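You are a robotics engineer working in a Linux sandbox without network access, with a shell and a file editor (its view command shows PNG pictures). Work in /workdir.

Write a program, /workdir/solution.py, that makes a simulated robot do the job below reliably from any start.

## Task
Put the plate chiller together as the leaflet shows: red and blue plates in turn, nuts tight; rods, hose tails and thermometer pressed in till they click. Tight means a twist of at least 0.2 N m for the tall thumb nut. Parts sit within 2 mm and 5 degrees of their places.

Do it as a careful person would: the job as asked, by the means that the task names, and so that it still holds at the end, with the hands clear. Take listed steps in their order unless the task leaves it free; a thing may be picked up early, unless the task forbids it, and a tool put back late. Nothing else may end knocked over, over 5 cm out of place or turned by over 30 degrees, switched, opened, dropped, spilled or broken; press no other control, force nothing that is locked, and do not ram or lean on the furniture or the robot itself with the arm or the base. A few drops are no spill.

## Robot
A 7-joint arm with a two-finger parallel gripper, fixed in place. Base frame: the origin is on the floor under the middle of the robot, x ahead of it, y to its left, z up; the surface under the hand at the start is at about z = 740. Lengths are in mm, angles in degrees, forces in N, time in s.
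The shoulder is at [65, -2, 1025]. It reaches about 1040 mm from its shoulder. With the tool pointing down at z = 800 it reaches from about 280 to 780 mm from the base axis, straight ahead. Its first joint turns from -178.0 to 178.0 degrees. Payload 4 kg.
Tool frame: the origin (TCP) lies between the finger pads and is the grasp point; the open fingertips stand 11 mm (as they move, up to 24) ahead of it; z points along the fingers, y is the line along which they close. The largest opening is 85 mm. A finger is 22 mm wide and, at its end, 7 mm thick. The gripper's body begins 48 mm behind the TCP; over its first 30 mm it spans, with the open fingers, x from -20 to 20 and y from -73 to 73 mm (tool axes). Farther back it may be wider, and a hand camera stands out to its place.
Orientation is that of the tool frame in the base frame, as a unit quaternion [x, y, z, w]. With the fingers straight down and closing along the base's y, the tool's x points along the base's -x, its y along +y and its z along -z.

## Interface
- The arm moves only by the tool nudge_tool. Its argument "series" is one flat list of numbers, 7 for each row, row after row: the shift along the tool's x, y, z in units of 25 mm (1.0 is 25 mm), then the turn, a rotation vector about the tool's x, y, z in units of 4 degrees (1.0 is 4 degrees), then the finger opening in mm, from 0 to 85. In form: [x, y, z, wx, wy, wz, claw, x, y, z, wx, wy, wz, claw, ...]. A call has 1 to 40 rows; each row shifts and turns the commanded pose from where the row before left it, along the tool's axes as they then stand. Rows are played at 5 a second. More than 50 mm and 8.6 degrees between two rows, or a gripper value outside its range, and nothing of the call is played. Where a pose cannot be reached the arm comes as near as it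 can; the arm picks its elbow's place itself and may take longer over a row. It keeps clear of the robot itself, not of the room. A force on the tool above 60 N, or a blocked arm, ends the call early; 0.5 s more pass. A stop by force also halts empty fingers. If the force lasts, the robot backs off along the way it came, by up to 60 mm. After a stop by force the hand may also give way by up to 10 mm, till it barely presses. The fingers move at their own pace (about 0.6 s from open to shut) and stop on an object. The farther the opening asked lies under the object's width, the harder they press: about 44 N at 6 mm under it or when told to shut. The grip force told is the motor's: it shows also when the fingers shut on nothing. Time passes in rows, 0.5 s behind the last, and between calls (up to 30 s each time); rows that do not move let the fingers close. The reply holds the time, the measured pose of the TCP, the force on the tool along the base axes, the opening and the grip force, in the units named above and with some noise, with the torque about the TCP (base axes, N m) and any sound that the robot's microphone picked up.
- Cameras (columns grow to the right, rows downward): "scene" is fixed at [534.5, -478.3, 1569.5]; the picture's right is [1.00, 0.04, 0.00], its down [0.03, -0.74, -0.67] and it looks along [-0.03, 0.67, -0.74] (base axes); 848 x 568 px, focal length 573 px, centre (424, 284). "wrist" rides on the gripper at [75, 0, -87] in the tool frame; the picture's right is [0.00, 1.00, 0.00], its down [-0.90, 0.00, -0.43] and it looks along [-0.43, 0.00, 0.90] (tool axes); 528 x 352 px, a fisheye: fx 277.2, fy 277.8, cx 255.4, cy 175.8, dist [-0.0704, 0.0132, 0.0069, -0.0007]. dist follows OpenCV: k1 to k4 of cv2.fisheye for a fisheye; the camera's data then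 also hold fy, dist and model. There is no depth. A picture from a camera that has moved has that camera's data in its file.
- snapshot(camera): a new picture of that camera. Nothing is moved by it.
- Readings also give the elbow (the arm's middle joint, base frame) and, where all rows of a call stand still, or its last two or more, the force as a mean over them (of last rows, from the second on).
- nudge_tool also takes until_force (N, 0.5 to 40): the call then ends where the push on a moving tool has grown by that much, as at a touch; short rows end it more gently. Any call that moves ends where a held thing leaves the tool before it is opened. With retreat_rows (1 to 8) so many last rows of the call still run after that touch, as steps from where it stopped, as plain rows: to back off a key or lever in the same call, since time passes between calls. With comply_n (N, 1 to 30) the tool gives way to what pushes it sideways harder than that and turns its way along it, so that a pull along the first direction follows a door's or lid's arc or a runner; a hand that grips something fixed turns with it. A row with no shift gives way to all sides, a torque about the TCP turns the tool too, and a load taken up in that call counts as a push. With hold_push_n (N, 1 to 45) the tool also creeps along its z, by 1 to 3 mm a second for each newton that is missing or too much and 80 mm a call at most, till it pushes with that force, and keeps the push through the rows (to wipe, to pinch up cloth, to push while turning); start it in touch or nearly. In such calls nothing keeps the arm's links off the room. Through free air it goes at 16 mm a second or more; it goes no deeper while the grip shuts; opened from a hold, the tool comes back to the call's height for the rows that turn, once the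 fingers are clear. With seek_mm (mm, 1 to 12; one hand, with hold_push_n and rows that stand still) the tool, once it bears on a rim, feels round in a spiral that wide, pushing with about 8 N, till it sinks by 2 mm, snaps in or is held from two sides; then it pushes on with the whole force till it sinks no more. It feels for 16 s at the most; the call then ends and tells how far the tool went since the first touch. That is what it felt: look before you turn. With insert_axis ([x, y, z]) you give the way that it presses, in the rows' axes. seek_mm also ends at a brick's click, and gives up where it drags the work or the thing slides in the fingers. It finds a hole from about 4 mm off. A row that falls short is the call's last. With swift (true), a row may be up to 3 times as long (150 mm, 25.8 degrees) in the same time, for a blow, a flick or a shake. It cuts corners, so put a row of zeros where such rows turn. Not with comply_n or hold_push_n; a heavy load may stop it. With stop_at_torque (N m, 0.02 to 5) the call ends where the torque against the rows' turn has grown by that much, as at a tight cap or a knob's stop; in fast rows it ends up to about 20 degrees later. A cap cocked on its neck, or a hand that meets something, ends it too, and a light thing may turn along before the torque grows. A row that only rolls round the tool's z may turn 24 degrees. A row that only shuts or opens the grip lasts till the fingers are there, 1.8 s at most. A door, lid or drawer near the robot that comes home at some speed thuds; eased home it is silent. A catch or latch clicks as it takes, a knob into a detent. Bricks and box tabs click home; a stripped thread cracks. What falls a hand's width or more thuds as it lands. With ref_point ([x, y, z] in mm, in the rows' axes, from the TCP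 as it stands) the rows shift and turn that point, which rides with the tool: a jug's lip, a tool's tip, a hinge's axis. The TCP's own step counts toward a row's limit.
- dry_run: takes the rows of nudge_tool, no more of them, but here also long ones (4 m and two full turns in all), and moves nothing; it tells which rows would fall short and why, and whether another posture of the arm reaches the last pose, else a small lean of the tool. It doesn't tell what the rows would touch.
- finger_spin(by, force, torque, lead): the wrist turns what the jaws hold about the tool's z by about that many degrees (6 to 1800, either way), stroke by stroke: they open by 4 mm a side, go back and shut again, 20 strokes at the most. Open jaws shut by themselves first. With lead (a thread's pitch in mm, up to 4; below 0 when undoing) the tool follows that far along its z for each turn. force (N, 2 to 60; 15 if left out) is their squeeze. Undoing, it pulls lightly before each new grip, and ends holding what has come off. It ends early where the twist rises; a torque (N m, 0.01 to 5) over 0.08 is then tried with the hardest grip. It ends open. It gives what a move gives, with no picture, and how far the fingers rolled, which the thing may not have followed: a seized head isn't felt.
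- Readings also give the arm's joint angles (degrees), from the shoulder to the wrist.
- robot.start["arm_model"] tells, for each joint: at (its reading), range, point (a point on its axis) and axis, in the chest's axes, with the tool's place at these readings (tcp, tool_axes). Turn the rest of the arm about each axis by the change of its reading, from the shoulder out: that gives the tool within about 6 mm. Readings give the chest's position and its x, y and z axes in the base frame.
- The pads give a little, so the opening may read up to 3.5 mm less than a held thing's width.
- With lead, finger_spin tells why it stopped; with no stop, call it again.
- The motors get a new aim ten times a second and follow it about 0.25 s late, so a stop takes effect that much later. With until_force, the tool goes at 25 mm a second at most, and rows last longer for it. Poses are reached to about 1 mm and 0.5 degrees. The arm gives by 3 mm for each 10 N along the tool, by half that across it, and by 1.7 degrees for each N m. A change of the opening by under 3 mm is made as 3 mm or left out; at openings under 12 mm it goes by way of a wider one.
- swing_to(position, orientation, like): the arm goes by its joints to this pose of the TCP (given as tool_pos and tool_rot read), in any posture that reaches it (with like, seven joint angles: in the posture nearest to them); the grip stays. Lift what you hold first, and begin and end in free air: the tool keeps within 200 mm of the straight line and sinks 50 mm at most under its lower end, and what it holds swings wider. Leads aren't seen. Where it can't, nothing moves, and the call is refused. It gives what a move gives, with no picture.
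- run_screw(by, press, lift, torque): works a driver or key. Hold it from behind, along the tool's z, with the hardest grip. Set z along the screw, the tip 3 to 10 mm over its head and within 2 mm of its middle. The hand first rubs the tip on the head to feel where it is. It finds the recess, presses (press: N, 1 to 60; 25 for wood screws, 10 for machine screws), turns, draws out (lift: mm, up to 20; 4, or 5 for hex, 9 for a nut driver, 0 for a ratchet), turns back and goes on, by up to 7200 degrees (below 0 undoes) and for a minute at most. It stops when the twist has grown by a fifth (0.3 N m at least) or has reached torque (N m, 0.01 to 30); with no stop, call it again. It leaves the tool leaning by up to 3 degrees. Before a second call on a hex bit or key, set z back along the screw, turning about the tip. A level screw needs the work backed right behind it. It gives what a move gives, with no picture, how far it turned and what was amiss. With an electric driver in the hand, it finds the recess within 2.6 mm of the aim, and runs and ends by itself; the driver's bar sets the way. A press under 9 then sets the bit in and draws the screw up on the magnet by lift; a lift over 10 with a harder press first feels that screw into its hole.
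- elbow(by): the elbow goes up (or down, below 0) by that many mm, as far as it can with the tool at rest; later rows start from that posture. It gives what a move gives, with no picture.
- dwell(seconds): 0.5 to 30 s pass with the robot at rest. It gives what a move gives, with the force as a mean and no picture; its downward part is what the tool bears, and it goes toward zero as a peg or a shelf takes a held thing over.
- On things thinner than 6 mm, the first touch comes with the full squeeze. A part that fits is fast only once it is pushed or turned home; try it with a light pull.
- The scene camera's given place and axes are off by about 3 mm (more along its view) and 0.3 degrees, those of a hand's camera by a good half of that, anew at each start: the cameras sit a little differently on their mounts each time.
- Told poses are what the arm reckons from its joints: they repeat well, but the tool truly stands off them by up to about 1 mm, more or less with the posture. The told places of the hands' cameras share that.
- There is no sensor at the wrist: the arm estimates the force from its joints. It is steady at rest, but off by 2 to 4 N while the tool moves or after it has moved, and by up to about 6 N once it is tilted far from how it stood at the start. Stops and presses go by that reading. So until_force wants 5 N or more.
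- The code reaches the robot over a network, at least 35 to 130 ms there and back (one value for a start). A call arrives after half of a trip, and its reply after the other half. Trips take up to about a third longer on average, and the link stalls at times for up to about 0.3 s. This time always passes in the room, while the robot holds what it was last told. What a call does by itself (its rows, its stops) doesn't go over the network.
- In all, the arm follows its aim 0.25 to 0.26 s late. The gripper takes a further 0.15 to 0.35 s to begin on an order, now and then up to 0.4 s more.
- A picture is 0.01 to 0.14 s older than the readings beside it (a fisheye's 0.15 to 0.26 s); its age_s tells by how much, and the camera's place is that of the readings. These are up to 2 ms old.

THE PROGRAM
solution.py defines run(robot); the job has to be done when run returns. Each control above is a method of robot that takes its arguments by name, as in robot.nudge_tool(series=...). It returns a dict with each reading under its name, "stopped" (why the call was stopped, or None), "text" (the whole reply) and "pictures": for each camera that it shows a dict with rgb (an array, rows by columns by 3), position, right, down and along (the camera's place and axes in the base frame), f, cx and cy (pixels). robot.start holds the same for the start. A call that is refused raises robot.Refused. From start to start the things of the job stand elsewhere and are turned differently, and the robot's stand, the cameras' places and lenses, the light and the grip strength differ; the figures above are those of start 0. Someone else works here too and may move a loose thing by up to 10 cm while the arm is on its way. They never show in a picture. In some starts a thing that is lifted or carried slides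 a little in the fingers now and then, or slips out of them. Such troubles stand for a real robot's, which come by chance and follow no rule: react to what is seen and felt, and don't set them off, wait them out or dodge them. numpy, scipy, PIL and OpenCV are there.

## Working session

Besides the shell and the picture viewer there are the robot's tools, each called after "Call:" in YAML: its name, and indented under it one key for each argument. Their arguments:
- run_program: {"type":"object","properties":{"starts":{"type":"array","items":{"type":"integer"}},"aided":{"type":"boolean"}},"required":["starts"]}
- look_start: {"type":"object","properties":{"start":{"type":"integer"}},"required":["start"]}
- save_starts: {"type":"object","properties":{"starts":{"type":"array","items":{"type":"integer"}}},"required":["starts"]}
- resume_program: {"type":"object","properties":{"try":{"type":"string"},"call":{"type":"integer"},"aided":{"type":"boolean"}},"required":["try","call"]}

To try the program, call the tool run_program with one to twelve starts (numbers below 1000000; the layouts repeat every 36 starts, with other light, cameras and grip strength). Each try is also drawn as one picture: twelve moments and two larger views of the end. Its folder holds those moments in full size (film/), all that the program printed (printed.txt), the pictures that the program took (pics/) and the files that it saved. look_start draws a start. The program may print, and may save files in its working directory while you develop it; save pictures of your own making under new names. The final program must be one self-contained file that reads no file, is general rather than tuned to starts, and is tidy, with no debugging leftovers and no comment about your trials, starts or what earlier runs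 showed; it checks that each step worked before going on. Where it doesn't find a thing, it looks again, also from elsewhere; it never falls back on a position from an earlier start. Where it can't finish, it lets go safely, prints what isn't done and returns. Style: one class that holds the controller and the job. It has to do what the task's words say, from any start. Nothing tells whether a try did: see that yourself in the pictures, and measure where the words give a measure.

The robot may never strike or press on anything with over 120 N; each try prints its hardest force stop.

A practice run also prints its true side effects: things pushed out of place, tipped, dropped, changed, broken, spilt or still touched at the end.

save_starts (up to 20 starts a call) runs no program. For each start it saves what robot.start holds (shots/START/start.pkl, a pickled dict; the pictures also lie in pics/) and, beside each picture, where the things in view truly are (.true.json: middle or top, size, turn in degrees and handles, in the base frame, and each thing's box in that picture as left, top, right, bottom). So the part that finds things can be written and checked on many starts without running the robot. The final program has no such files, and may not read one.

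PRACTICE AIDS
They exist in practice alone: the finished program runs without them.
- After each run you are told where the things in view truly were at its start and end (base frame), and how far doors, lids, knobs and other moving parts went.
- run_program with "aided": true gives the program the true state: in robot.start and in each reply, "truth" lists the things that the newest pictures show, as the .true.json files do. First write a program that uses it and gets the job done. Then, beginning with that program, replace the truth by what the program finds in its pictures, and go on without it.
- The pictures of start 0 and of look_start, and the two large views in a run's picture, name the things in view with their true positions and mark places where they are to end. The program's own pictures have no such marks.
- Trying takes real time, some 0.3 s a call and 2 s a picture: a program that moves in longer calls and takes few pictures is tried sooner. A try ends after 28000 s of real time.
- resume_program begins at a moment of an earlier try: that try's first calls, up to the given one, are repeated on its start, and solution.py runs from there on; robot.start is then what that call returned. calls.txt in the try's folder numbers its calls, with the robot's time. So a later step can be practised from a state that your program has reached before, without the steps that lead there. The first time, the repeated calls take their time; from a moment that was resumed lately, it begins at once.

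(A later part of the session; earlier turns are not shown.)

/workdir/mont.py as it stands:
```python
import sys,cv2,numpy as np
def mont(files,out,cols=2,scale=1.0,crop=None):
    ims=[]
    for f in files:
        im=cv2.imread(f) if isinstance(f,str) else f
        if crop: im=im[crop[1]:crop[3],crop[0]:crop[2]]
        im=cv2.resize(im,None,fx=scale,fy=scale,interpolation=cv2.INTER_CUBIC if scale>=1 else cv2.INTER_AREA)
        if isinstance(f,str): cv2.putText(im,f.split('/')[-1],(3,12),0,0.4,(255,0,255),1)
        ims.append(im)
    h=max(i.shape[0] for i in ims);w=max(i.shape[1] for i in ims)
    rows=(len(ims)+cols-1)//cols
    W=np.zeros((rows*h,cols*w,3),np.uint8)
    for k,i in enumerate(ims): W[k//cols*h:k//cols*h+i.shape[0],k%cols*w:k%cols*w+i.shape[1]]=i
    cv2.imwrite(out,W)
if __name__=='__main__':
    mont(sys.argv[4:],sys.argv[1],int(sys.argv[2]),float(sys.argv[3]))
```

View /workdir/v/a.png

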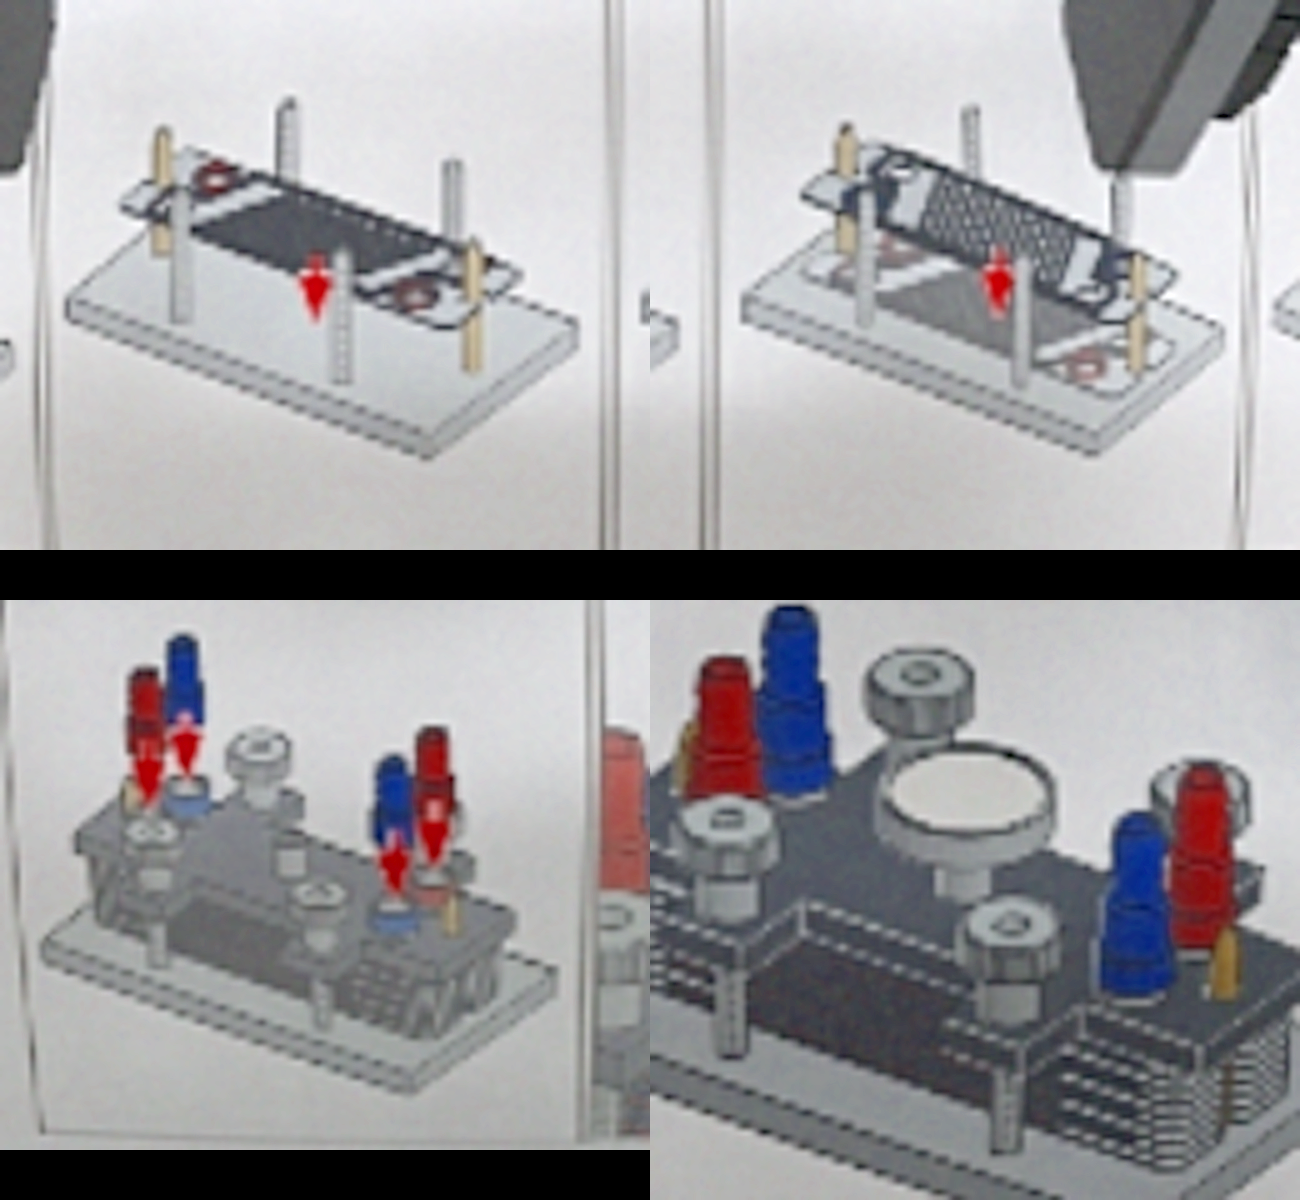

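```bash
cd /workdir; python3 - <<'E'
import json,pickle,numpy as np
for s in range(36):
    d=pickle.load(open(f'/workdir/shots/{s}/start.pkl','rb'))
    t=json.load(open(f'/workdir/shots/{s}/pics/000_scene.true.json'))['things']
    m=d['arm_model'];ch=np.array(d['chest position']);P=np.array(m['point'])+ch
    sh=P[1]
    def rr(n): 
        v=[np.hypot(x['centre'][0]-P[0][0],x['centre'][1]-P[0][1]) for x in t if x['name'].startswith(n)];return f"{min(v):.0f}-{max(v):.0f}"
    w=d['pictures']['wrist']
    from scipy.spatial.transform import Rotation as Rot
    R=Rot.from_quat(d['tool_rot']).as_matrix()
    print(s,np.round(P[0]),np.round(sh[2]),'red',rr('red'),'blue',rr('blue'),'nut',rr('tall'),'base',rr('chill')[:3],'pp',rr('black')[:3],'rod',rr('brass'),'cam',np.round(R.T@(w['position']-d['tool_pos'])),np.round(R.T@w['along'],2),w['f'],w['cx'],w['cy'],w['rgb'].shape[:2],t[0]['foot_top_z'][0])
E
```

```text
0 [ 60.   0. 896.] 1025.0 red 374-593 blue 553-728 nut 401-773 base 538 pp 370 rod 433-506 cam [ 76.   0. -88.] [-0.43 -0.    0.9 ] 277.2 255.4 175.8 (352, 528) 740.0
1 [ 60.   0. 897.] 1025.0 red 549-762 blue 475-722 nut 454-665 base 519 pp 411 rod 367-402 cam [ 75.  -0. -88.] [-0.43 -0.    0.9 ] 277.2 255.4 175.8 (352, 528) 740.0
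2 [ 60.  -0. 896.] 1025.0 red 609-795 blue 501-759 nut 316-681 base 557 pp 423 rod 441-448 cam [ 75.   0. -88.] [-0.43 -0.    0.9 ] 277.2 255.4 175.8 (352, 528) 740.0
3 [ 60.   0. 897.] 1025.0 red 386-624 blue 599-777 nut 693-860 base 577 pp 435 rod 479-553 cam [ 75.   1. -88.] [-0.43  0.    0.9 ] 277.2 255.4 175.8 (352, 528) 740.0
4 [ 60.  -0. 896.] 1025.0 red 405-572 blue 483-660 nut 256-796 base 456 pp 292 rod 350-408 cam [ 75.   0. -88.] [-0.43 -0.    0.9 ] 277.2 255.4 175.8 (352, 528) 740.0
5 [ 60.   0. 897.] 1025.0 red 549-762 blue 475-728 nut 384-681 base 559 pp 450 rod 414-421 cam [ 75.   1. -88.] [-0.43 -0.    0.9 ] 277.2 255.4 175.8 (352, 528) 740.0
6 [ 60.   0. 896.] 1025.0 red 616-816 blue 593-719 nut 489-691 base 582 pp 405 rod 403-464 cam [ 76.   0. -88.] [-0.43  0.    0.9 ] 277.2 255.4 175.8 (352, 528) 740.0
7 [ 60.   0. 896.] 1025.0 red 472-680 blue 578-786 nut 336-689 base 572 pp 409 rod 443-494 cam [ 75.   1. -88.] [-0.43  0.    0.9 ] 277.2 255.4 175.8 (352, 528) 740.0
8 [ 60.   0. 896.] 1025.0 red 477-686 blue 536-754 nut 552-725 base 511 pp 395 rod 413-452 cam [ 76.   0. -88.] [-0.43 -0.    0.9 ] 277.2 255.4 175.8 (352, 528) 740.0
9 [ 60.   0. 896.] 1025.0 red 358-609 blue 630-737 nut 269-838 base 565 pp 366 rod 435-514 cam [ 75.   1. -88.] [-0.43 -0.    0.9 ] 277.2 255.4 175.8 (352, 528) 740.0
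10 [ 60.  -0. 897.] 1025.0 red 569-764 blue 526-756 nut 629-886 base 623 pp 466 rod 515-550 cam [ 76.  -0. -88.] [-0.43  0.    0.9 ] 277.2 255.4 175.8 (352, 528) 740.0
11 [ 60.   0. 896.] 1025.0 red 419-646 blue 545-726 nut 248-618 base 497 pp 333 rod 393-463 cam [ 75.   1. -88.] [-0.43  0.    0.9 ] 277.2 255.4 175.8 (352, 528) 740.0
12 [ 60.  -0. 896.] 1025.0 red 452-685 blue 543-724 nut 318-821 base 522 pp 348 rod 394-452 cam [ 74.   0. -89.] [-0.43  0.    0.9 ] 277.2 255.4 175.8 (352, 528) 740.0
13 [ 60.  -0. 897.] 1025.0 red 390-629 blue 613-814 nut 277-692 base 548 pp 354 rod 420-492 cam [ 76.  -0. -89.] [-0.43  0.    0.9 ] 277.2 255.4 175.8 (352, 528) 740.0
14 [ 60.  -0. 896.] 1025.0 red 637-796 blue 406-663 nut 502-659 base 555 pp 454 rod 362-404 cam [ 75.  -1. -89.] [-0.43 -0.    0.9 ] 277.2 255.4 175.8 (352, 528) 740.0
15 [ 60.   0. 897.] 1025.0 red 301-527 blue 571-740 nut 389-590 base 499 pp 229 rod 384-466 cam [ 75.   1. -88.] [-0.43  0.    0.9 ] 277.2 255.4 175.8 (352, 528) 740.0
16 [ 60.   0. 896.] 1025.0 red 522-773 blue 558-750 nut 406-653 base 612 pp 413 rod 453-528 cam [ 75.   0. -88.] [-0.43 -0.    0.9 ] 277.2 255.4 175.8 (352, 528) 740.0
17 [ 60.  -0. 896.] 1025.0 red 524-752 blue 533-717 nut 586-692 base 568 pp 405 rod 462-483 cam [ 75.   0. -88.] [-0.43 -0.    0.9 ] 277.2 255.4 175.8 (352, 528) 740.0
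18 [ 60.  -0. 896.] 1025.0 red 510-680 blue 624-842 nut 336-708 base 535 pp 343 rod 412-482 cam [ 76.   0. -88.] [-0.43  0.    0.9 ] 277.2 255.4 175.8 (352, 528) 740.0
19 [ 60.   0. 896.] 1025.0 red 316-568 blue 547-711 nut 226-587 base 478 pp 287 rod 374-462 cam [ 75.   1. -89.] [-0.43  0.    0.9 ] 277.2 255.4 175.8 (352, 528) 740.0
20 [ 60.   0. 897.] 1025.0 red 356-614 blue 589-762 nut 309-598 base 478 pp 300 rod 374-462 cam [ 75.   1. -88.] [-0.43 -0.    0.9 ] 277.2 255.4 175.8 (352, 528) 740.0
21 [ 60.   0. 896.] 1025.0 red 414-642 blue 658-790 nut 358-583 base 550 pp 322 rod 438-517 cam [ 76.  -1. -89.] [-0.43  0.    0.9 ] 277.2 255.4 175.8 (352, 528) 740.0
22 [ 60.   0. 897.] 1025.0 red 558-746 blue 458-691 nut 497-730 base 568 pp 400 rod 401-417 cam [ 76.  -0. -89.] [-0.43  0.    0.9 ] 277.2 255.4 175.8 (352, 528) 740.0
23 [ 60.   0. 897.] 1025.0 red 372-595 blue 589-784 nut 454-628 base 595 pp 354 rod 435-514 cam [ 76.  -1. -89.] [-0.43  0.    0.9 ] 277.2 255.4 175.8 (352, 528) 740.0
24 [ 60.   0. 896.] 1025.0 red 385-616 blue 545-727 nut 323-763 base 538 pp 296 rod 411-482 cam [ 74.  -0. -88.] [-0.43 -0.    0.9 ] 277.2 255.4 175.8 (352, 528) 740.0
25 [ 60.   0. 896.] 1025.0 red 403-636 blue 575-795 nut 459-639 base 531 pp 349 rod 412-482 cam [ 74.   0. -88.] [-0.43  0.    0.9 ] 277.2 255.4 175.8 (352, 528) 740.0
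26 [ 60.   0. 896.] 1025.0 red 553-808 blue 558-739 nut 392-800 base 534 pp 383 rod 424-486 cam [ 74.   0. -89.] [-0.43  0.    0.9 ] 277.2 255.4 175.8 (352, 528) 740.0
27 [ 60.   0. 896.] 1025.0 red 456-666 blue 527-691 nut 263-621 base 522 pp 359 rod 403-479 cam [ 74.   0. -88.] [-0.43  0.    0.9 ] 277.2 255.4 175.8 (352, 528) 740.0
28 [ 60.  -0. 896.] 1025.0 red 571-788 blue 535-740 nut 448-839 base 624 pp 458 rod 476-499 cam [ 75.  -1. -88.] [-0.43  0.    0.9 ] 277.2 255.4 175.8 (352, 528) 740.0
29 [ 60.   0. 897.] 1025.0 red 418-673 blue 546-709 nut 335-605 base 492 pp 291 rod 391-477 cam [ 75.   1. -89.] [-0.43 -0.    0.9 ] 277.2 255.4 175.8 (352, 528) 740.0
30 [ 60.   0. 896.] 1025.0 red 605-836 blue 535-726 nut 593-729 base 619 pp 476 rod 476-499 cam [ 74.   1. -88.] [-0.43  0.    0.9 ] 277.2 255.4 175.8 (352, 528) 740.0
31 [ 60.   0. 896.] 1025.0 red 468-726 blue 641-794 nut 427-719 base 572 pp 330 rod 412-482 cam [ 76.   1. -88.] [-0.43 -0.    0.9 ] 277.2 255.4 175.8 (352, 528) 740.0
32 [ 60.   0. 897.] 1025.0 red 384-621 blue 586-766 nut 431-789 base 558 pp 336 rod 432-510 cam [ 76.   0. -88.] [-0.43 -0.    0.9 ] 277.2 255.4 175.8 (352, 528) 740.0
33 [ 60.  -0. 896.] 1025.0 red 419-648 blue 524-719 nut 433-611 base 458 pp 263 rod 320-389 cam [ 75.   0. -88.] [-0.43  0.    0.9 ] 277.2 255.4 175.8 (352, 528) 740.0
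34 [ 60.   0. 897.] 1025.0 red 467-687 blue 611-801 nut 566-816 base 538 pp 400 rod 442-495 cam [ 74.   0. -89.] [-0.43 -0.    0.9 ] 277.2 255.4 175.8 (352, 528) 740.0
35 [ 60.  -0. 896.] 1025.0 red 428-685 blue 572-729 nut 271-685 base 531 pp 365 rod 402-485 cam [ 75.  -0. -89.] [-0.43  0.    0.9 ] 277.2 255.4 175.8 (352, 528) 740.0
```

```bash
cd /workdir; python3 - <<'E'
import json,pickle,numpy as np,cv2
from scipy.spatial.transform import Rotation as Rot
from mont import mont
ims=[]
for s in range(12):
    d=pickle.load(open(f'/workdir/shots/{s}/start.pkl','rb'))
    w=d['pictures']['wrist'];m=d['arm_model']
    R=Rot.from_quat(d['tool_rot']).as_matrix()
    C=np.array([w['right'],w['down'],w['along']]).T
    print(s,np.round(R.T@(w['position']-d['tool_pos']),2),np.round((R.T@C).T.ravel(),4), d['opening'])
    ims.append(np.hstack([w['rgb'][200:270,110:180,::-1],w['rgb'][200:270,340:410,::-1]]))
mont(ims,'v/a.png',3,3.5)
E
```

```text
0 [ 7.58e+01  5.00e-02 -8.85e+01] [-5.000e-04  1.000e+00  1.200e-03 -9.035e-01 -0.000e+00 -4.286e-01
 -4.286e-01 -1.300e-03  9.035e-01] 85.0
1 [ 7.50e+01 -7.00e-02 -8.79e+01] [-0.0019  1.      0.0013 -0.9034 -0.0012 -0.4289 -0.4289 -0.002   0.9034] 85.1
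2 [ 74.5    0.48 -88.3 ] [-2.000e-04  1.000e+00  1.300e-03 -9.027e-01  4.000e-04 -4.302e-01
 -4.302e-01 -1.300e-03  9.027e-01] 85.1
3 [ 75.     0.85 -88.3 ] [-9.000e-04  1.000e+00 -9.000e-04 -9.026e-01 -1.200e-03 -4.305e-01
 -4.305e-01  3.000e-04  9.026e-01] 85.3
4 [ 74.9    0.45 -88.2 ] [-0.0025  1.      0.     -0.9025 -0.0022 -0.4307 -0.4307 -0.0011  0.9025] 85.3
5 [ 74.62   0.9  -88.25] [-1.800e-03  1.000e+00 -6.000e-04 -9.035e-01 -1.900e-03 -4.287e-01
 -4.287e-01 -2.000e-04  9.035e-01] 85.0
6 [ 75.8    0.25 -88.5 ] [-3.000e-04  1.000e+00 -2.100e-03 -9.035e-01 -1.200e-03 -4.284e-01
 -4.285e-01  1.700e-03  9.035e-01] 85.3
7 [ 74.9   0.8 -88.4] [ 4.000e-04  1.000e+00  1.000e-04 -9.029e-01  4.000e-04 -4.299e-01
 -4.299e-01  0.000e+00  9.029e-01] 85.1
8 [ 75.62   0.4  -88.15] [-3.000e-04  1.000e+00  2.000e-04 -9.038e-01 -2.000e-04 -4.281e-01
 -4.281e-01 -2.000e-04  9.038e-01] 85.2
9 [ 74.9    0.55 -88.3 ] [-6.000e-04  1.000e+00  1.000e-04 -9.029e-01 -4.000e-04 -4.299e-01
 -4.299e-01 -3.000e-04  9.029e-01] 85.1
10 [ 75.7   -0.18 -88.3 ] [ 9.000e-04  1.000e+00  4.000e-04 -9.026e-01  9.000e-04 -4.306e-01
 -4.306e-01  0.000e+00  9.026e-01] 85.2
11 [ 75.4   0.8 -88.4] [-1.000e-04  1.000e+00 -1.800e-03 -9.023e-01 -8.000e-04 -4.310e-01
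 -4.310e-01  1.600e-03  9.023e-01] 85.2
```

View /workdir/v/a.png

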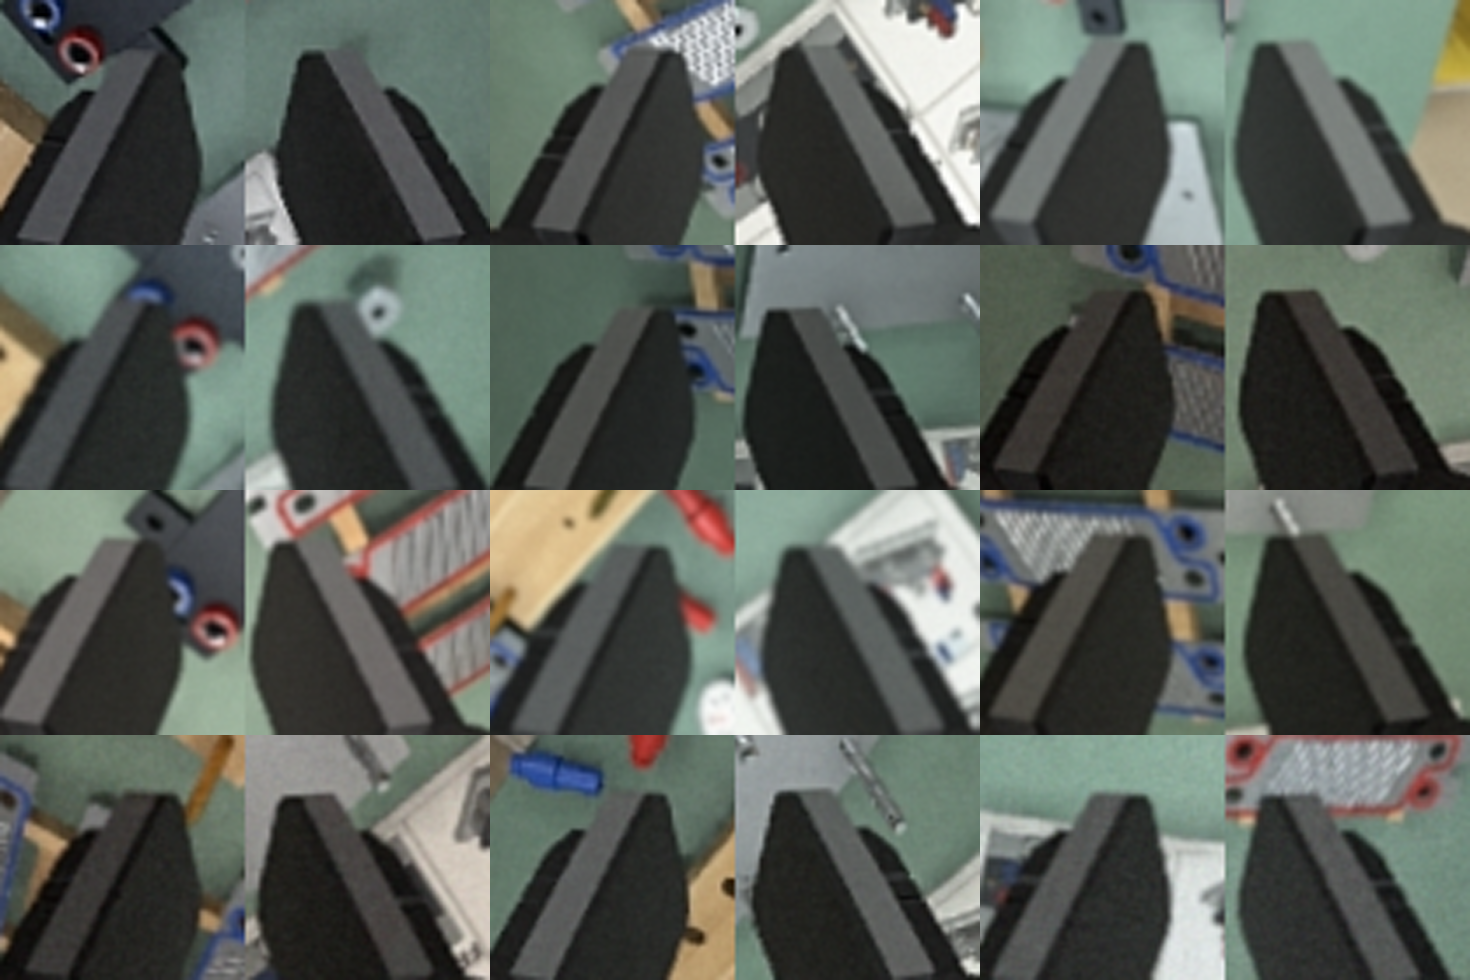

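```bash
cd /workdir; mkdir -p dev; cat > dev/base.py <<'E'
import numpy as np, pickle
from scipy.spatial.transform import Rotation as Rot
def down(yaw, tilt=0, roll=0):
    c,s=np.cos(np.radians(yaw)),np.sin(np.radians(yaw))
    R=np.array([[c,s,0],[s,-c,0],[0,0,-1.]])
    return R@Rot.from_euler('y',tilt,degrees=True).as_matrix()@Rot.from_euler('x',roll,degrees=True).as_matrix()
class Kin:
    def __init__(s,start):
        m=start['arm_model'];ch=np.array(start['chest position'])
        s.at=np.array(m['at']);s.P=np.array(m['point'])+ch;s.A=np.array(m['axis']);s.A/=np.linalg.norm(s.A,axis=1)[:,None]
        s.t=np.array(m['tcp'])+ch;s.R=Rot.from_matrix(np.array(m['tool_axes']).T).as_matrix();s.rng=np.array(m['range'])
    def fk(s,q):
        R=np.eye(3);t=np.zeros(3);A=[];P=[]
        for i in range(7):
            A.append(R@s.A[i]);P.append(R@s.P[i]+t)
            r=Rot.from_rotvec(s.A[i]*np.radians(q[i]-s.at[i])).as_matrix()
            t=t+R@(s.P[i]-r@s.P[i]);R=R@r
        return R@s.t+t,R@s.R,np.array(A),np.array(P)
    def ik(s,p,R):
        w=p-309.5*R[:,2];az=np.degrees(np.arctan2(w[1],w[0]-60));h=np.degrees(np.arctan2(R[1,0],R[0,0]))
        q=np.array([0,40,0,80,0,60,(h-az+180)%360-180.]);q[0]=az*s.A[0][2]
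        for it in range(40):
            t,Q,A,P=s.fk(q)
            e=np.r_[p-t,300*Rot.from_matrix(R@Q.T).as_rotvec()]
            if np.linalg.norm(e)<.05: return q
            J=np.r_[np.cross(A,t-P).T,300*A.T];J[:,2]=0
            dq=np.degrees(J.T@np.linalg.solve(J@J.T+100*np.eye(6),e));q=q+dq/max(1,np.abs(dq).max()/20)
        return None
class J:
    def __init__(s,robot):
        s.r=robot; s.take(robot.start); s.g=85; s.shots=[]
        s.k=Kin(robot.start if 'arm_model' in robot.start else pickle.load(open('/workdir/shots/0/start.pkl','rb')))
    def take(s,o):
        s.o=o; s.p=np.array(o['tool_pos'],float); s.R=Rot.from_quat(o['tool_rot']).as_matrix(); return o
    def go(s,p,R=None,g=None,step=40,still=0,**kw):
        if g is not None: s.g=g
        if R is None: R=s.R
        p=np.array(p,float)
        w=Rot.from_matrix(s.R.T@R).as_rotvec()
        n=int(max(1,np.ceil(np.linalg.norm(p-s.p)/step),np.ceil(np.degrees(np.linalg.norm(w))/8)))
        rows=[];Rc=s.R
        for i in range(n):
            rows+=list(Rc.T@(p-s.p)/n/25)+list(np.degrees(w)/n/4)+[s.g]
            Rc=Rc@Rot.from_rotvec(w/n).as_matrix()
        rows+=[0,0,0,0,0,0,s.g]*still
        o=s.take(s.r.nudge_tool(series=[float(x) for x in rows],**kw))
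        print('go',np.round(p,1),'err',np.round(s.p-p,2),np.round(np.degrees(Rot.from_matrix(R.T@s.R).as_rotvec()),2),o['stopped'],o['clock'],'F',o['ft_force'],'g',o['opening'],o['gripper_force'],s.extra(o))
        return o
    def extra(s,o):
        return [l for l in o['text'].split('\n') if l.split(':')[0] not in ('clock','tool_pos','tool_rot','ft_force','moment','opening','gripper_force','joint angles','elbow',"joints allow a turn about the tool's z of",'chest position','chest axes')]
    def swing(s,p,R):
        p=np.array(p,float);q=s.k.ik(p,R)
        o=s.take(s.r.swing_to(position=[float(x) for x in p],orientation=[float(x) for x in Rot.from_matrix(R).as_quat()],like=[float(x) for x in q]))
        print('swing',np.round(p,1),'err',np.round(s.p-p,2),np.round(np.degrees(Rot.from_matrix(R.T@s.R).as_rotvec()),2),o['stopped'],o['clock'],np.round(q),o['joint angles'],s.extra(o))
    def snap(s,cam='wrist',wait=0.5):
        if wait: s.take(s.r.dwell(seconds=wait))
        c=s.r.snapshot(camera=cam)['pictures'][cam]
        c=dict(c,tp=s.p,tR=s.R,g=s.o['opening'],q=s.o['joint angles']);s.shots.append(c)
        C=np.array([c['right'],c['down'],c['along']]).T
        print('snap',len(s.shots)-1,s.p,np.round(s.R.T@(c['position']-s.p),2),np.round((s.R.T@C)[:,2],4)); return c
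    def lookpose(s,target,dist,yaw,tilt):
        R=down(yaw,tilt)
        cam=np.array([75,0,-87.]);ax=np.array([-0.43,0,0.903])
        return np.array(target)-R@(cam+dist*ax),R
    def save(s): pickle.dump(s.shots,open('shots.pkl','wb'))
E
cat > solution.py <<'E'
import sys; sys.path.insert(0,'/workdir/dev')
from base import *
def run(robot):
    j=J(robot)
    j.snap()
    j.go([400,200,950],down(90))
    for i in range(4): j.take(robot.dwell(seconds=0.5)); print(j.p)
    j.snap()
    for d in (0.3,0.3,0.3,-1,-1,2,2,-5):
        j.go(j.p+[d,0,0],down(90))
    j.go(j.p+[0,0,-50],down(90),still=3)
    j.take(robot.dwell(seconds=0.5)); print(j.p)
    j.go(j.p+[50,0,0],down(90),step=10)
    j.take(robot.dwell(seconds=0.5)); print(j.p)
    def L(t,d,y,tl=0,g=None):
        p,R=j.lookpose(t,d,y,tl); j.swing(p,R)
        if g is not None: j.go(p,R,g,still=5)
        j.snap()
    B=[504,304,750]
    for y in (43,133,-47,-110): L(B,240,y)
    L([339,243,750],200,34);L([339,243,750],200,124);L([339,243,750],200,-56)
    L([339,243,750],200,-56,-25)
    L([490,80,770],230,46);L([490,80,770],230,136);L([490,80,770],230,-44)
    L([490,80,770],230,-44,-20)
    L([599,-122,756],170,44);L([599,-122,756],170,-46);L([599,-122,756],170,134,-20)
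    L([193,422,756],170,39);L([193,422,756],170,129)
    L([461,-15,753],170,-90,-20)
    L([604,167,749],170,-90,0)
    L([604,167,749],150,100,20)
    L([690,250,755],170,0,0)
    L([690,250,755],170,-90,-15)
    L([690,250,755],170,100,0)
    j.go([600,-20,960],down(0))
    for g in (70,56,42,26,18,8,0):
        j.go(j.p,j.R,g,still=4); j.snap(wait=0)
    j.save()
E
```

```text
(no output)
```

Call:
run_program:
  starts: [0]

```text
start 0: the program ran to its end; ended at 217 s after 105 calls; force stops 0; side effects: none; picture: runs/005_start0/film.png
truly, at the start (base frame, mm): chiller base middle [504.0, 304.0, 782.0], turned -47.0 degrees; red gasket plate middle [126.0, 368.0, 756.0], turned -51.0 degrees; red gasket plate middle [193.0, 422.0, 756.0], turned -51.0 degrees; red gasket plate middle [260.0, 475.0, 756.0], turned -51.0 degrees; red gasket plate middle [327.0, 529.0, 756.0], turned -51.0 degrees; blue gasket plate middle [599.0, -122.0, 756.0], turned -46.0 degrees; blue gasket plate middle [661.0, -63.0, 756.0], turned -46.0 degrees; blue gasket plate middle [723.0, -4.0, 756.0], turned -46.0 degrees; blue gasket plate middle [786.0, 56.0, 756.0], turned -46.0 degrees; black pressure plate middle [339.0, 243.0, 754.0], turned -56.0 degrees; brass guide rod middle [466.0, 151.0, 791.0], turned -44.0 degrees; brass guide rod middle [562.0, 61.0, 791.0], turned -44.0 degrees; tall thumb nut middle [407.0, 596.0, 753.0], turned 97.0 degrees; tall thumb nut middle [469.0, 490.0, 753.0], turned 19.0 degrees; tall thumb nut middle [461.0, -15.0, 753.0], turned 174.0 degrees; tall thumb nut middle [805.0, 205.0, 753.0], turned 76.0 degrees
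truly, at the end (base frame, mm): chiller base middle [412.0, 284.0, 782.0], turned -92.0 degrees; red gasket plate middle [126.0, 368.0, 756.0], turned -51.0 degrees; red gasket plate middle [193.0, 422.0, 756.0], turned -51.0 degrees; red gasket plate middle [260.0, 475.0, 756.0], turned -51.0 degrees; red gasket plate middle [327.0, 529.0, 756.0], turned -51.0 degrees; blue gasket plate middle [599.0, -122.0, 756.0], turned -46.0 degrees; blue gasket plate middle [661.0, -63.0, 756.0], turned -46.0 degrees; blue gasket plate middle [723.0, -4.0, 756.0], turned -46.0 degrees; blue gasket plate middle [786.0, 56.0, 756.0], turned -46.0 degrees; black pressure plate middle [287.0, 239.0, 754.0], turned -81.0 degrees; brass guide rod middle [465.0, 142.0, 792.0], turned -43.0 degrees; brass guide rod middle [562.0, 60.0, 791.0], turned -43.0 degrees; tall thumb nut middle [407.0, 596.0, 753.0], turned 97.0 degrees; tall thumb nut middle [469.0, 490.0, 753.0], turned 19.0 degrees; tall thumb nut middle [461.0, -15.0, 753.0], turned 174.0 degrees; tall thumb nut middle [805.0, 205.0, 753.0], turned 76.0 degrees
rr [-0.19 -0.46  0.26] [ 0.06  0.12 -0.12] None 171.4 [  4.  52.   0.  79. -25.  54. 112.] [3.5, 51.5, 0.0, 79.1, -24.8, 54.5, 112.1] []
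snap 21 [608.4 140.6 791. ] [ 75.72  -0.67 -88.24] [-0.432  -0.0026  0.9019]
swing [688.1 250.  821.5] err [ 0.3  -0.1  -0.31] [ 0.11 -0.23  0.23] None 180.2 [ 22.  63.   0.  43.  -0.  74. -22.] [22.0, 62.8, 1.5, 43.0, -1.5, 74.3, -21.1] []
snap 22 [688.5 249.9 821.4] [ 7.445e+01  2.000e-02 -8.860e+01] [-0.4308  0.002   0.9025]
swing [690.  234.6 819.7] err [-0.7  -0.12  0.06] [ 0.18 -0.11  0.14] None 186.2 [ 14.  59.   0.  55. -16.  64. -97.] [14.2, 58.5, 1.4, 55.1, -17.7, 63.7, -96.2] []
snap 23 [689.5 234.6 819.8] [ 75.     0.53 -88.18] [-0.4291  0.0024  0.9032]
swing [690.3 248.1 821.5] err [ 0.27  0.07 -0.01] [0.16 0.01 0.18] None 197.1 [21. 63.  0. 43. -0. 74. 79.] [21.4, 63.2, 0.0, 42.3, 0.0, 74.7, 78.6] []
snap 24 [690.5 248.2 821.4] [ 75.26  -1.03 -88.48] [-0.4321 -0.001   0.9019]
go [600. -20. 960.] err [ 0.  -0.6  0.3] [0.34 0.34 0.11] None 201.6 F [-2.6, 1.5, -0.4] g 85.0 0.1 []
go [600.  -20.6 960.3] err [0.2 0.2 0. ] [-0.11 -0.   -0.11] None 203.7 F [-2.6, 1.6, -0.2] g 70.3 0.0 ['mean force: [-2.64, 1.6, -0.2]']
snap 25 [600.2 -20.4 960.3] [ 74.43  -0.15 -88.36] [-0.4321  0.0024  0.9018]
go [600.2 -20.4 960.3] err [ 0.   0.  -0.1] [0. 0. 0.] None 205.8 F [-2.6, 1.6, -0.2] g 56.3 0.0 ['mean force: [-2.63, 1.61, -0.2]']
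snap 26 [600.2 -20.4 960.2] [ 74.43  -0.15 -88.46] [-0.4322  0.0024  0.9018]
go [600.2 -20.4 960.2] err [0. 0. 0.] [0. 0. 0.] None 208.2 F [-2.7, 1.6, -0.3] g 42.3 0.0 ['mean force: [-2.64, 1.61, -0.2]']
snap 27 [600.2 -20.4 960.2] [ 74.43  -0.15 -88.46] [-0.4322  0.0024  0.9018]
go [600.2 -20.4 960.2] err [0. 0. 0.] [0. 0. 0.] None 210.4 F [-2.5, 1.6, -0.2] g 26.2 0.1 ['mean force: [-2.65, 1.6, -0.19]']
snap 28 [600.2 -20.4 960.2] [ 74.43  -0.15 -88.46] [-0.4322  0.0024  0.9017]
go [600.2 -20.4 960.2] err [0. 0. 0.] [0. 0. 0.] None 212.6 F [-2.6, 1.6, -0.2] g 18.5 0.0 ['mean force: [-2.63, 1.59, -0.19]']
snap 29 [600.2 -20.4 960.2] [ 74.43  -0.15 -88.46] [-0.4322  0.0024  0.9017]
go [600.2 -20.4 960.2] err [0. 0. 0.] [0. 0. 0.] None 214.8 F [-2.6, 1.6, -0.2] g 8.4 0.1 ['mean force: [-2.63, 1.59, -0.21]']
snap 30 [600.2 -20.4 960.2] [ 74.43  -0.15 -88.46] [-0.4322  0.0024  0.9018]
go [600.2 -20.4 960.2] err [0. 0. 0.] [0. 0. 0.] None 217.0 F [-2.6, 1.6, -0.3] g 0.0 35.3 ['mean force: [-2.66, 1.59, -0.22]']
snap 31 [600.2 -20.4 960.2] [ 7.443e+01 -5.000e-02 -8.846e+01] [-0.4322  0.0023  0.9017]
```

```bash
cd /workdir; head -72 runs/005_start0/printed.txt | cut -c1-215
```

```text
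snap 0 [ 217.7  404.9 1032.4] [ 75.8  -0.2 -88.5] [-4.286e-01 -6.000e-04  9.035e-01]
go [400. 200. 950.] err [ 0.5 -0.5 -0.2] [-0.16  0.32 -0.  ] None 4.3 F [-2.5, -0.2, -0.1] g 85.0 0.1 []
[400.5 200.3 950.2]
[400.5 200.2 950.1]
[400.5 200.2 950.1]
[400.5 200.2 950.1]
snap 1 [400.5 200.3 950.1] [ 74.88  -1.01 -88.09] [-0.4324 -0.0014  0.9017]
go [400.8 200.3 950.1] err [0.  0.1 0.2] [ 0.16 -0.32 -0.16] None 11.1 F [-1.8, 0.4, -0.8] g 85.0 0.0 []
go [401.1 200.4 950.3] err [-0.5 -0.1 -0.2] [0.32 0.16 0.32] None 11.9 F [0.0, -0.1, -0.5] g 85.0 0.0 []
go [400.9 200.3 950.1] err [ 0.6 -0.2 -0.2] [-0.32 -0.32 -0.16] None 12.8 F [-0.2, 0.3, -0.2] g 85.0 0.0 []
go [400.5 200.1 949.9] err [-0.6 -0.2 -0.9] [0.16 0.16 0.16] None 13.8 F [-1.8, 0.6, -0.4] g 85.0 0.0 []
go [398.9 199.9 949. ] err [0.3 0.1 0.4] [0.08 0.24 0.08] None 14.7 F [-1.4, 0.4, 0.7] g 85.0 0.1 []
go [401.2 200.  949.4] err [0.3 0.2 0.3] [-0.   -0.32  0.08] None 15.5 F [-3.0, -0.4, 0.2] g 85.0 0.1 []
go [403.5 200.2 949.7] err [-0.3  0.1 -0.1] [ 0.08  0.24 -0.32] None 16.3 F [-3.0, 0.4, -0.6] g 85.0 0.1 []
go [398.2 200.3 949.6] err [-0.3 -0.8 -0.5] [-0.49 -0.32  0.16] None 17.2 F [-1.9, 0.8, -0.1] g 85.0 0.0 []
go [397.9 199.5 899.1] err [-0.4  0.6 -0.1] [0.08 0.24 0.08] None 18.8 F [-2.2, 0.6, 0.0] g 85.0 0.1 ['mean force: [-1.92, 0.5, -0.43]']
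[397.5 200.1 899.1]
go [447.5 200.1 899.1] err [ 0.9 -0.3  0. ] [0.08 0.24 0.08] None 21.6 F [-1.8, -0.4, -0.7] g 85.0 0.0 []
[448.1 199.9 899.2]
swing [524.6 323.2 879.7] err [-0.32 -0.03 -0.42] [-0.02 -0.26  0.08] None 27.0 [35. 43.  0. 74. -0. 63.  8.] [34.5, 43.1, -0.5, 74.0, 0.4, 63.2, 7.9] []
snap 2 [524.3 323.2 879.7] [ 74.53  -0.35 -88.33] [-4.324e-01 -6.000e-04  9.016e-01]
swing [484.8 324.6 879.7] err [-0.07  0.28 -0.02] [-0.15 -0.06  0.29] None 33.5 [37. 39.  0. 82. -0. 59. 96.] [36.2, 39.1, -1.9, 82.0, 1.6, 58.9, 94.2] []
snap 3 [484.9 324.7 879.6] [ 75.47  -0.47 -88.64] [-0.4303 -0.002   0.9028]
swing [523.2 283.4 879.7] err [-0.33  0.52 -0.32] [ 0.06 -0.15  0.03] None 44.3 [ 31.  40.   0.  80.   0.  60. -78.] [32.0, 40.0, 1.3, 80.2, -1.1, 59.8, -77.6] []
snap 4 [522.9 283.8 879.3] [ 74.66   0.93 -88.7 ] [-0.4297  0.0013  0.9029]
swing [494.4 277.5 879.7] err [0.44 0.6  0.68] [ 0.23 -0.12 -0.05] None 49.6 [  32.   37.    0.   86.   -0.   57. -142.] [34.4, 36.7, 3.1, 86.5, -2.1, 56.6, -140.7] []
snap 5 [494.8 278.  880.1] [ 75.45   0.81 -88.46] [-0.4277  0.0022  0.904 ]
swing [348.1 249.2 843.6] err [ 0.48 -0.45  0.6 ] [-0.14  0.08  0.17] None 58.5 [ 41.  27.   0. 116.  -0.  38.  -7.] [40.4, 26.5, -0.5, 115.6, 0.6, 37.9, -7.6] []
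snap 6 [348.5 248.7 844. ] [ 74.4   -0.54 -88.49] [-4.310e-01 -6.000e-04  9.023e-01]
swing [332.8 252.1 843.6] err [ 0.25 -0.12  0.3 ] [-0.11 -0.2   0.31] None 65.0 [ 43.  26.   0. 117.  -0.  37.  81.] [42.1, 25.6, -0.7, 117.4, 0.8, 36.9, 80.3] []
snap 7 [333.  251.9 843.8] [ 75.52  -0.72 -88.27] [-0.43   -0.002   0.9028]
swing [345.2 233.9 843.6] err [-0.25 -0.08  0.  ] [ 0.    0.   -0.05] None 75.9 [ 39.  25.   0. 118.  -0.  37. -95.] [40.3, 25.3, 1.5, 117.9, -1.1, 36.8, -94.2] []
snap 8 [344.9 233.8 843.6] [ 74.52   0.64 -88.4 ] [-0.4301  0.0025  0.9028]
swing [366.7 201.9 830.2] err [ 0.11 -0.24  0.22] [ 0.04 -0.01 -0.04] None 80.7 [ 14.  33.   0. 116. -34.  46. -43.] [13.5, 32.7, -0.1, 116.0, -33.6, 45.8, -42.7] []
snap 9 [366.7 201.8 830.3] [ 74.13   0.54 -87.89] [-0.4301  0.0019  0.9028]
swing [506.6  97.2 890.7] err [0.2  0.91 0.51] [-0.11 -0.04 -0.05] None 86.6 [12. 30.  0. 98. -0. 53. 34.] [11.4, 29.5, -1.1, 97.8, 0.8, 52.7, 33.2] []
snap 10 [506.6  98.  891. ] [ 74.26  -0.39 -88.2 ] [-4.330e-01  7.000e-04  9.014e-01]
swing [472.8  96.6 890.7] err [0.49 0.2  0.11] [-0.26 -0.02  0.16] None 93.3 [ 13.  26.   0. 104.  -0.  50. 123.] [13.1, 25.9, 0.3, 104.3, -0.3, 49.7, 123.1] []
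snap 11 [472.8  96.7 890.5] [ 75.5   -0.24 -88.63] [-0.4293 -0.0032  0.9031]
swing [507.2  63.4 890.7] err [-0.49  0.4  -0.09] [ 0.    0.   -0.06] None 104.2 [  8.  29.   0.  99.  -0.  52. -52.] [9.3, 28.8, 2.0, 99.1, -1.3, 52.1, -50.6] []
snap 12 [506.8  63.7 890.6] [ 74.46   0.79 -88.4 ] [-0.4305  0.0015  0.9025]
swing [535.8  35.7 875.2] err [ 0.65 -0.32 -0.54] [ 0.12 -0.03  0.1 ] None 107.4 [ -4.  43.   0.  79. -13.  74. -34.] [-4.2, 43.0, -0.1, 79.2, -13.2, 73.7, -34.6] []
snap 13 [536.4  35.7 875.1] [ 74.26   0.67 -88.09] [-0.4293  0.0023  0.9032]
swing [ 597.6 -123.3  822.5] err [-0.43  0.12  0.39] [-0.11 -0.04 -0.05] None 114.1 [-13.  45.   0.  81.  -0.  53.  57.] [-13.5, 45.3, -0.8, 81.5, 0.7, 53.1, 56.5] []
snap 14 [ 597.1 -123.2  822.9] [ 74.47  -0.22 -88.26] [-4.315e-01 -8.000e-04  9.021e-01]
swing [ 597.7 -120.6  822.5] err [-0.18  0.23  0.19] [ 0.21 -0.09 -0.35] None 120.8 [-13.  45.   0.  81.  -0.  53. -33.] [-11.9, 45.3, 1.7, 81.6, -1.8, 53.1, -31.5] []
snap 15 [ 597.5 -120.5  822.6] [ 74.48   0.89 -88.22] [-0.4306  0.0019  0.9026]
swing [ 584.4 -106.9  819.1] err [ 0.26 -0.58  0.15] [-0.01 -0.02 -0.11] None 130.0 [ -4.  38.   0. 104.  31.  26. 112.] [-5.3, 37.9, -1.8, 103.9, 33.1, 26.9, 109.9] []
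snap 16 [ 584.8 -107.4  819.2] [ 75.04  -0.43 -88.42] [-4.295e-01 -9.000e-04  9.031e-01]
swing [191.5 420.8 822.5] err [-0.22 -0.    0.29] [ 0.11  0.04 -0.01] None 139.4 [ 72.  34.   0. 105.  -0.  40. -33.] [72.3, 34.3, -0.1, 105.5, -0.1, 40.1, -33.4] []
snap 17 [191.5 420.7 822.8] [ 74.62  -0.2  -88.15] [-0.4324 -0.0011  0.9017]
swing [194.2 420.5 822.5] err [-0.4   0.28  0.19] [-0.1   0.05  0.08] None 146.0 [ 72.  34.   0. 105.  -0.  40.  57.] [70.4, 34.5, -2.6, 105.2, 2.4, 40.3, 54.5] []
snap 18 [193.8 420.8 822.7] [ 75.68  -0.36 -88.14] [-0.4316 -0.0022  0.902 ]
swing [461.  -36.  816.1] err [ 0.    0.46 -0.05] [-0.25  0.21 -0.04] None 153.3 [-20.  36.   0. 109. -27.  45. -49.] [-18.6, 35.9, 1.2, 109.4, -27.6, 45.3, -48.9] []
snap 19 [461.  -35.7 816.2] [ 74.75   0.74 -88.22] [-0.4294  0.002   0.9031]
swing [604.  168.9 815.5] err [-0.3   0.5  -0.61] [-0.32 -0.16  0.16] None 158.4 [  17.   48.    0.   77.   -0.   55. -107.] [18.2, 48.1, 2.1, 77.0, -2.1, 55.1, -105.7] []
snap 20 [603.7 169.3 815.8] [ 74.98   0.56 -88.3 ] [-0.4295  0.0018  0.903 ]
swing [608.6 141.  790.9] err [-0.19 -0.46  0.26] [ 0.06  0.12 -0.12] None 171.4 [  4.  52.   0.  79. -25.  54. 112.] [3.5, 51.5, 0.0, 79.1, -24.8, 54.5, 112.1] []
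snap 21 [608.4 140.6 791. ] [ 75.72  -0.67 -88.24] [-0.432  -0.0026  0.9019]
swing [688.1 250.  821.5] err [ 0.3  -0.1  -0.31] [ 0.11 -0.23  0.23] None 180.2 [ 22.  63.   0.  43.  -0.  74. -22.] [22.0, 62.8, 1.5, 43.0, -1.5, 74.3, -21.1] []
snap 22 [688.5 249.9 821.4] [ 7.445e+01  2.000e-02 -8.860e+01] [-0.4308  0.002   0.9025]
swing [690.  234.6 819.7] err [-0.7  -0.12  0.06] [ 0.18 -0.11  0.14] None 186.2 [ 14.  59.   0.  55. -16.  64. -97.] [14.2, 58.5, 1.4, 55.1, -17.7, 63.7, -96.2] []
snap 23 [689.5 234.6 819.8] [ 75.     0.53 -88.18] [-0.4291  0.0024  0.9032]
swing [690.3 248.1 821.5] err [ 0.27  0.07 -0.01] [0.16 0.01 0.18] None 197.1 [21. 63.  0. 43. -0. 74. 79.] [21.4, 63.2, 0.0, 42.3, 0.0, 74.7, 78.6] []
snap 24 [690.5 248.2 821.4] [ 75.26  -1.03 -88.48] [-0.4321 -0.001   0.9019]
go [600. -20. 960.] err [ 0.  -0.6  0.3] [0.34 0.34 0.11] None 201.6 F [-2.6, 1.5, -0.4] g 85.0 0.1 []
go [600.  -20.6 960.3] err [0.2 0.2 0. ] [-0.11 -0.   -0.11] None 203.7 F [-2.6, 1.6, -0.2] g 70.3 0.0 ['mean force: [-2.64, 1.6, -0.2]']
snap 25 [600.2 -20.4 960.3] [ 74.43  -0.15 -88.36] [-0.4321  0.0024  0.9018]
go [600.2 -20.4 960.3] err [ 0.   0.  -0.1] [0. 0. 0.] None 205.8 F [-2.6, 1.6, -0.2] g 56.3 0.0 ['mean force: [-2.63, 1.61, -0.2]']
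snap 26 [600.2 -20.4 960.2] [ 74.43  -0.15 -88.46] [-0.4322  0.0024  0.9018]
go [600.2 -20.4 960.2] err [0. 0. 0.] [0. 0. 0.] None 208.2 F [-2.7, 1.6, -0.3] g 42.3 0.0 ['mean force: [-2.64, 1.61, -0.2]']
snap 27 [600.2 -20.4 960.2] [ 74.43  -0.15 -88.46] [-0.4322  0.0024  0.9018]
```

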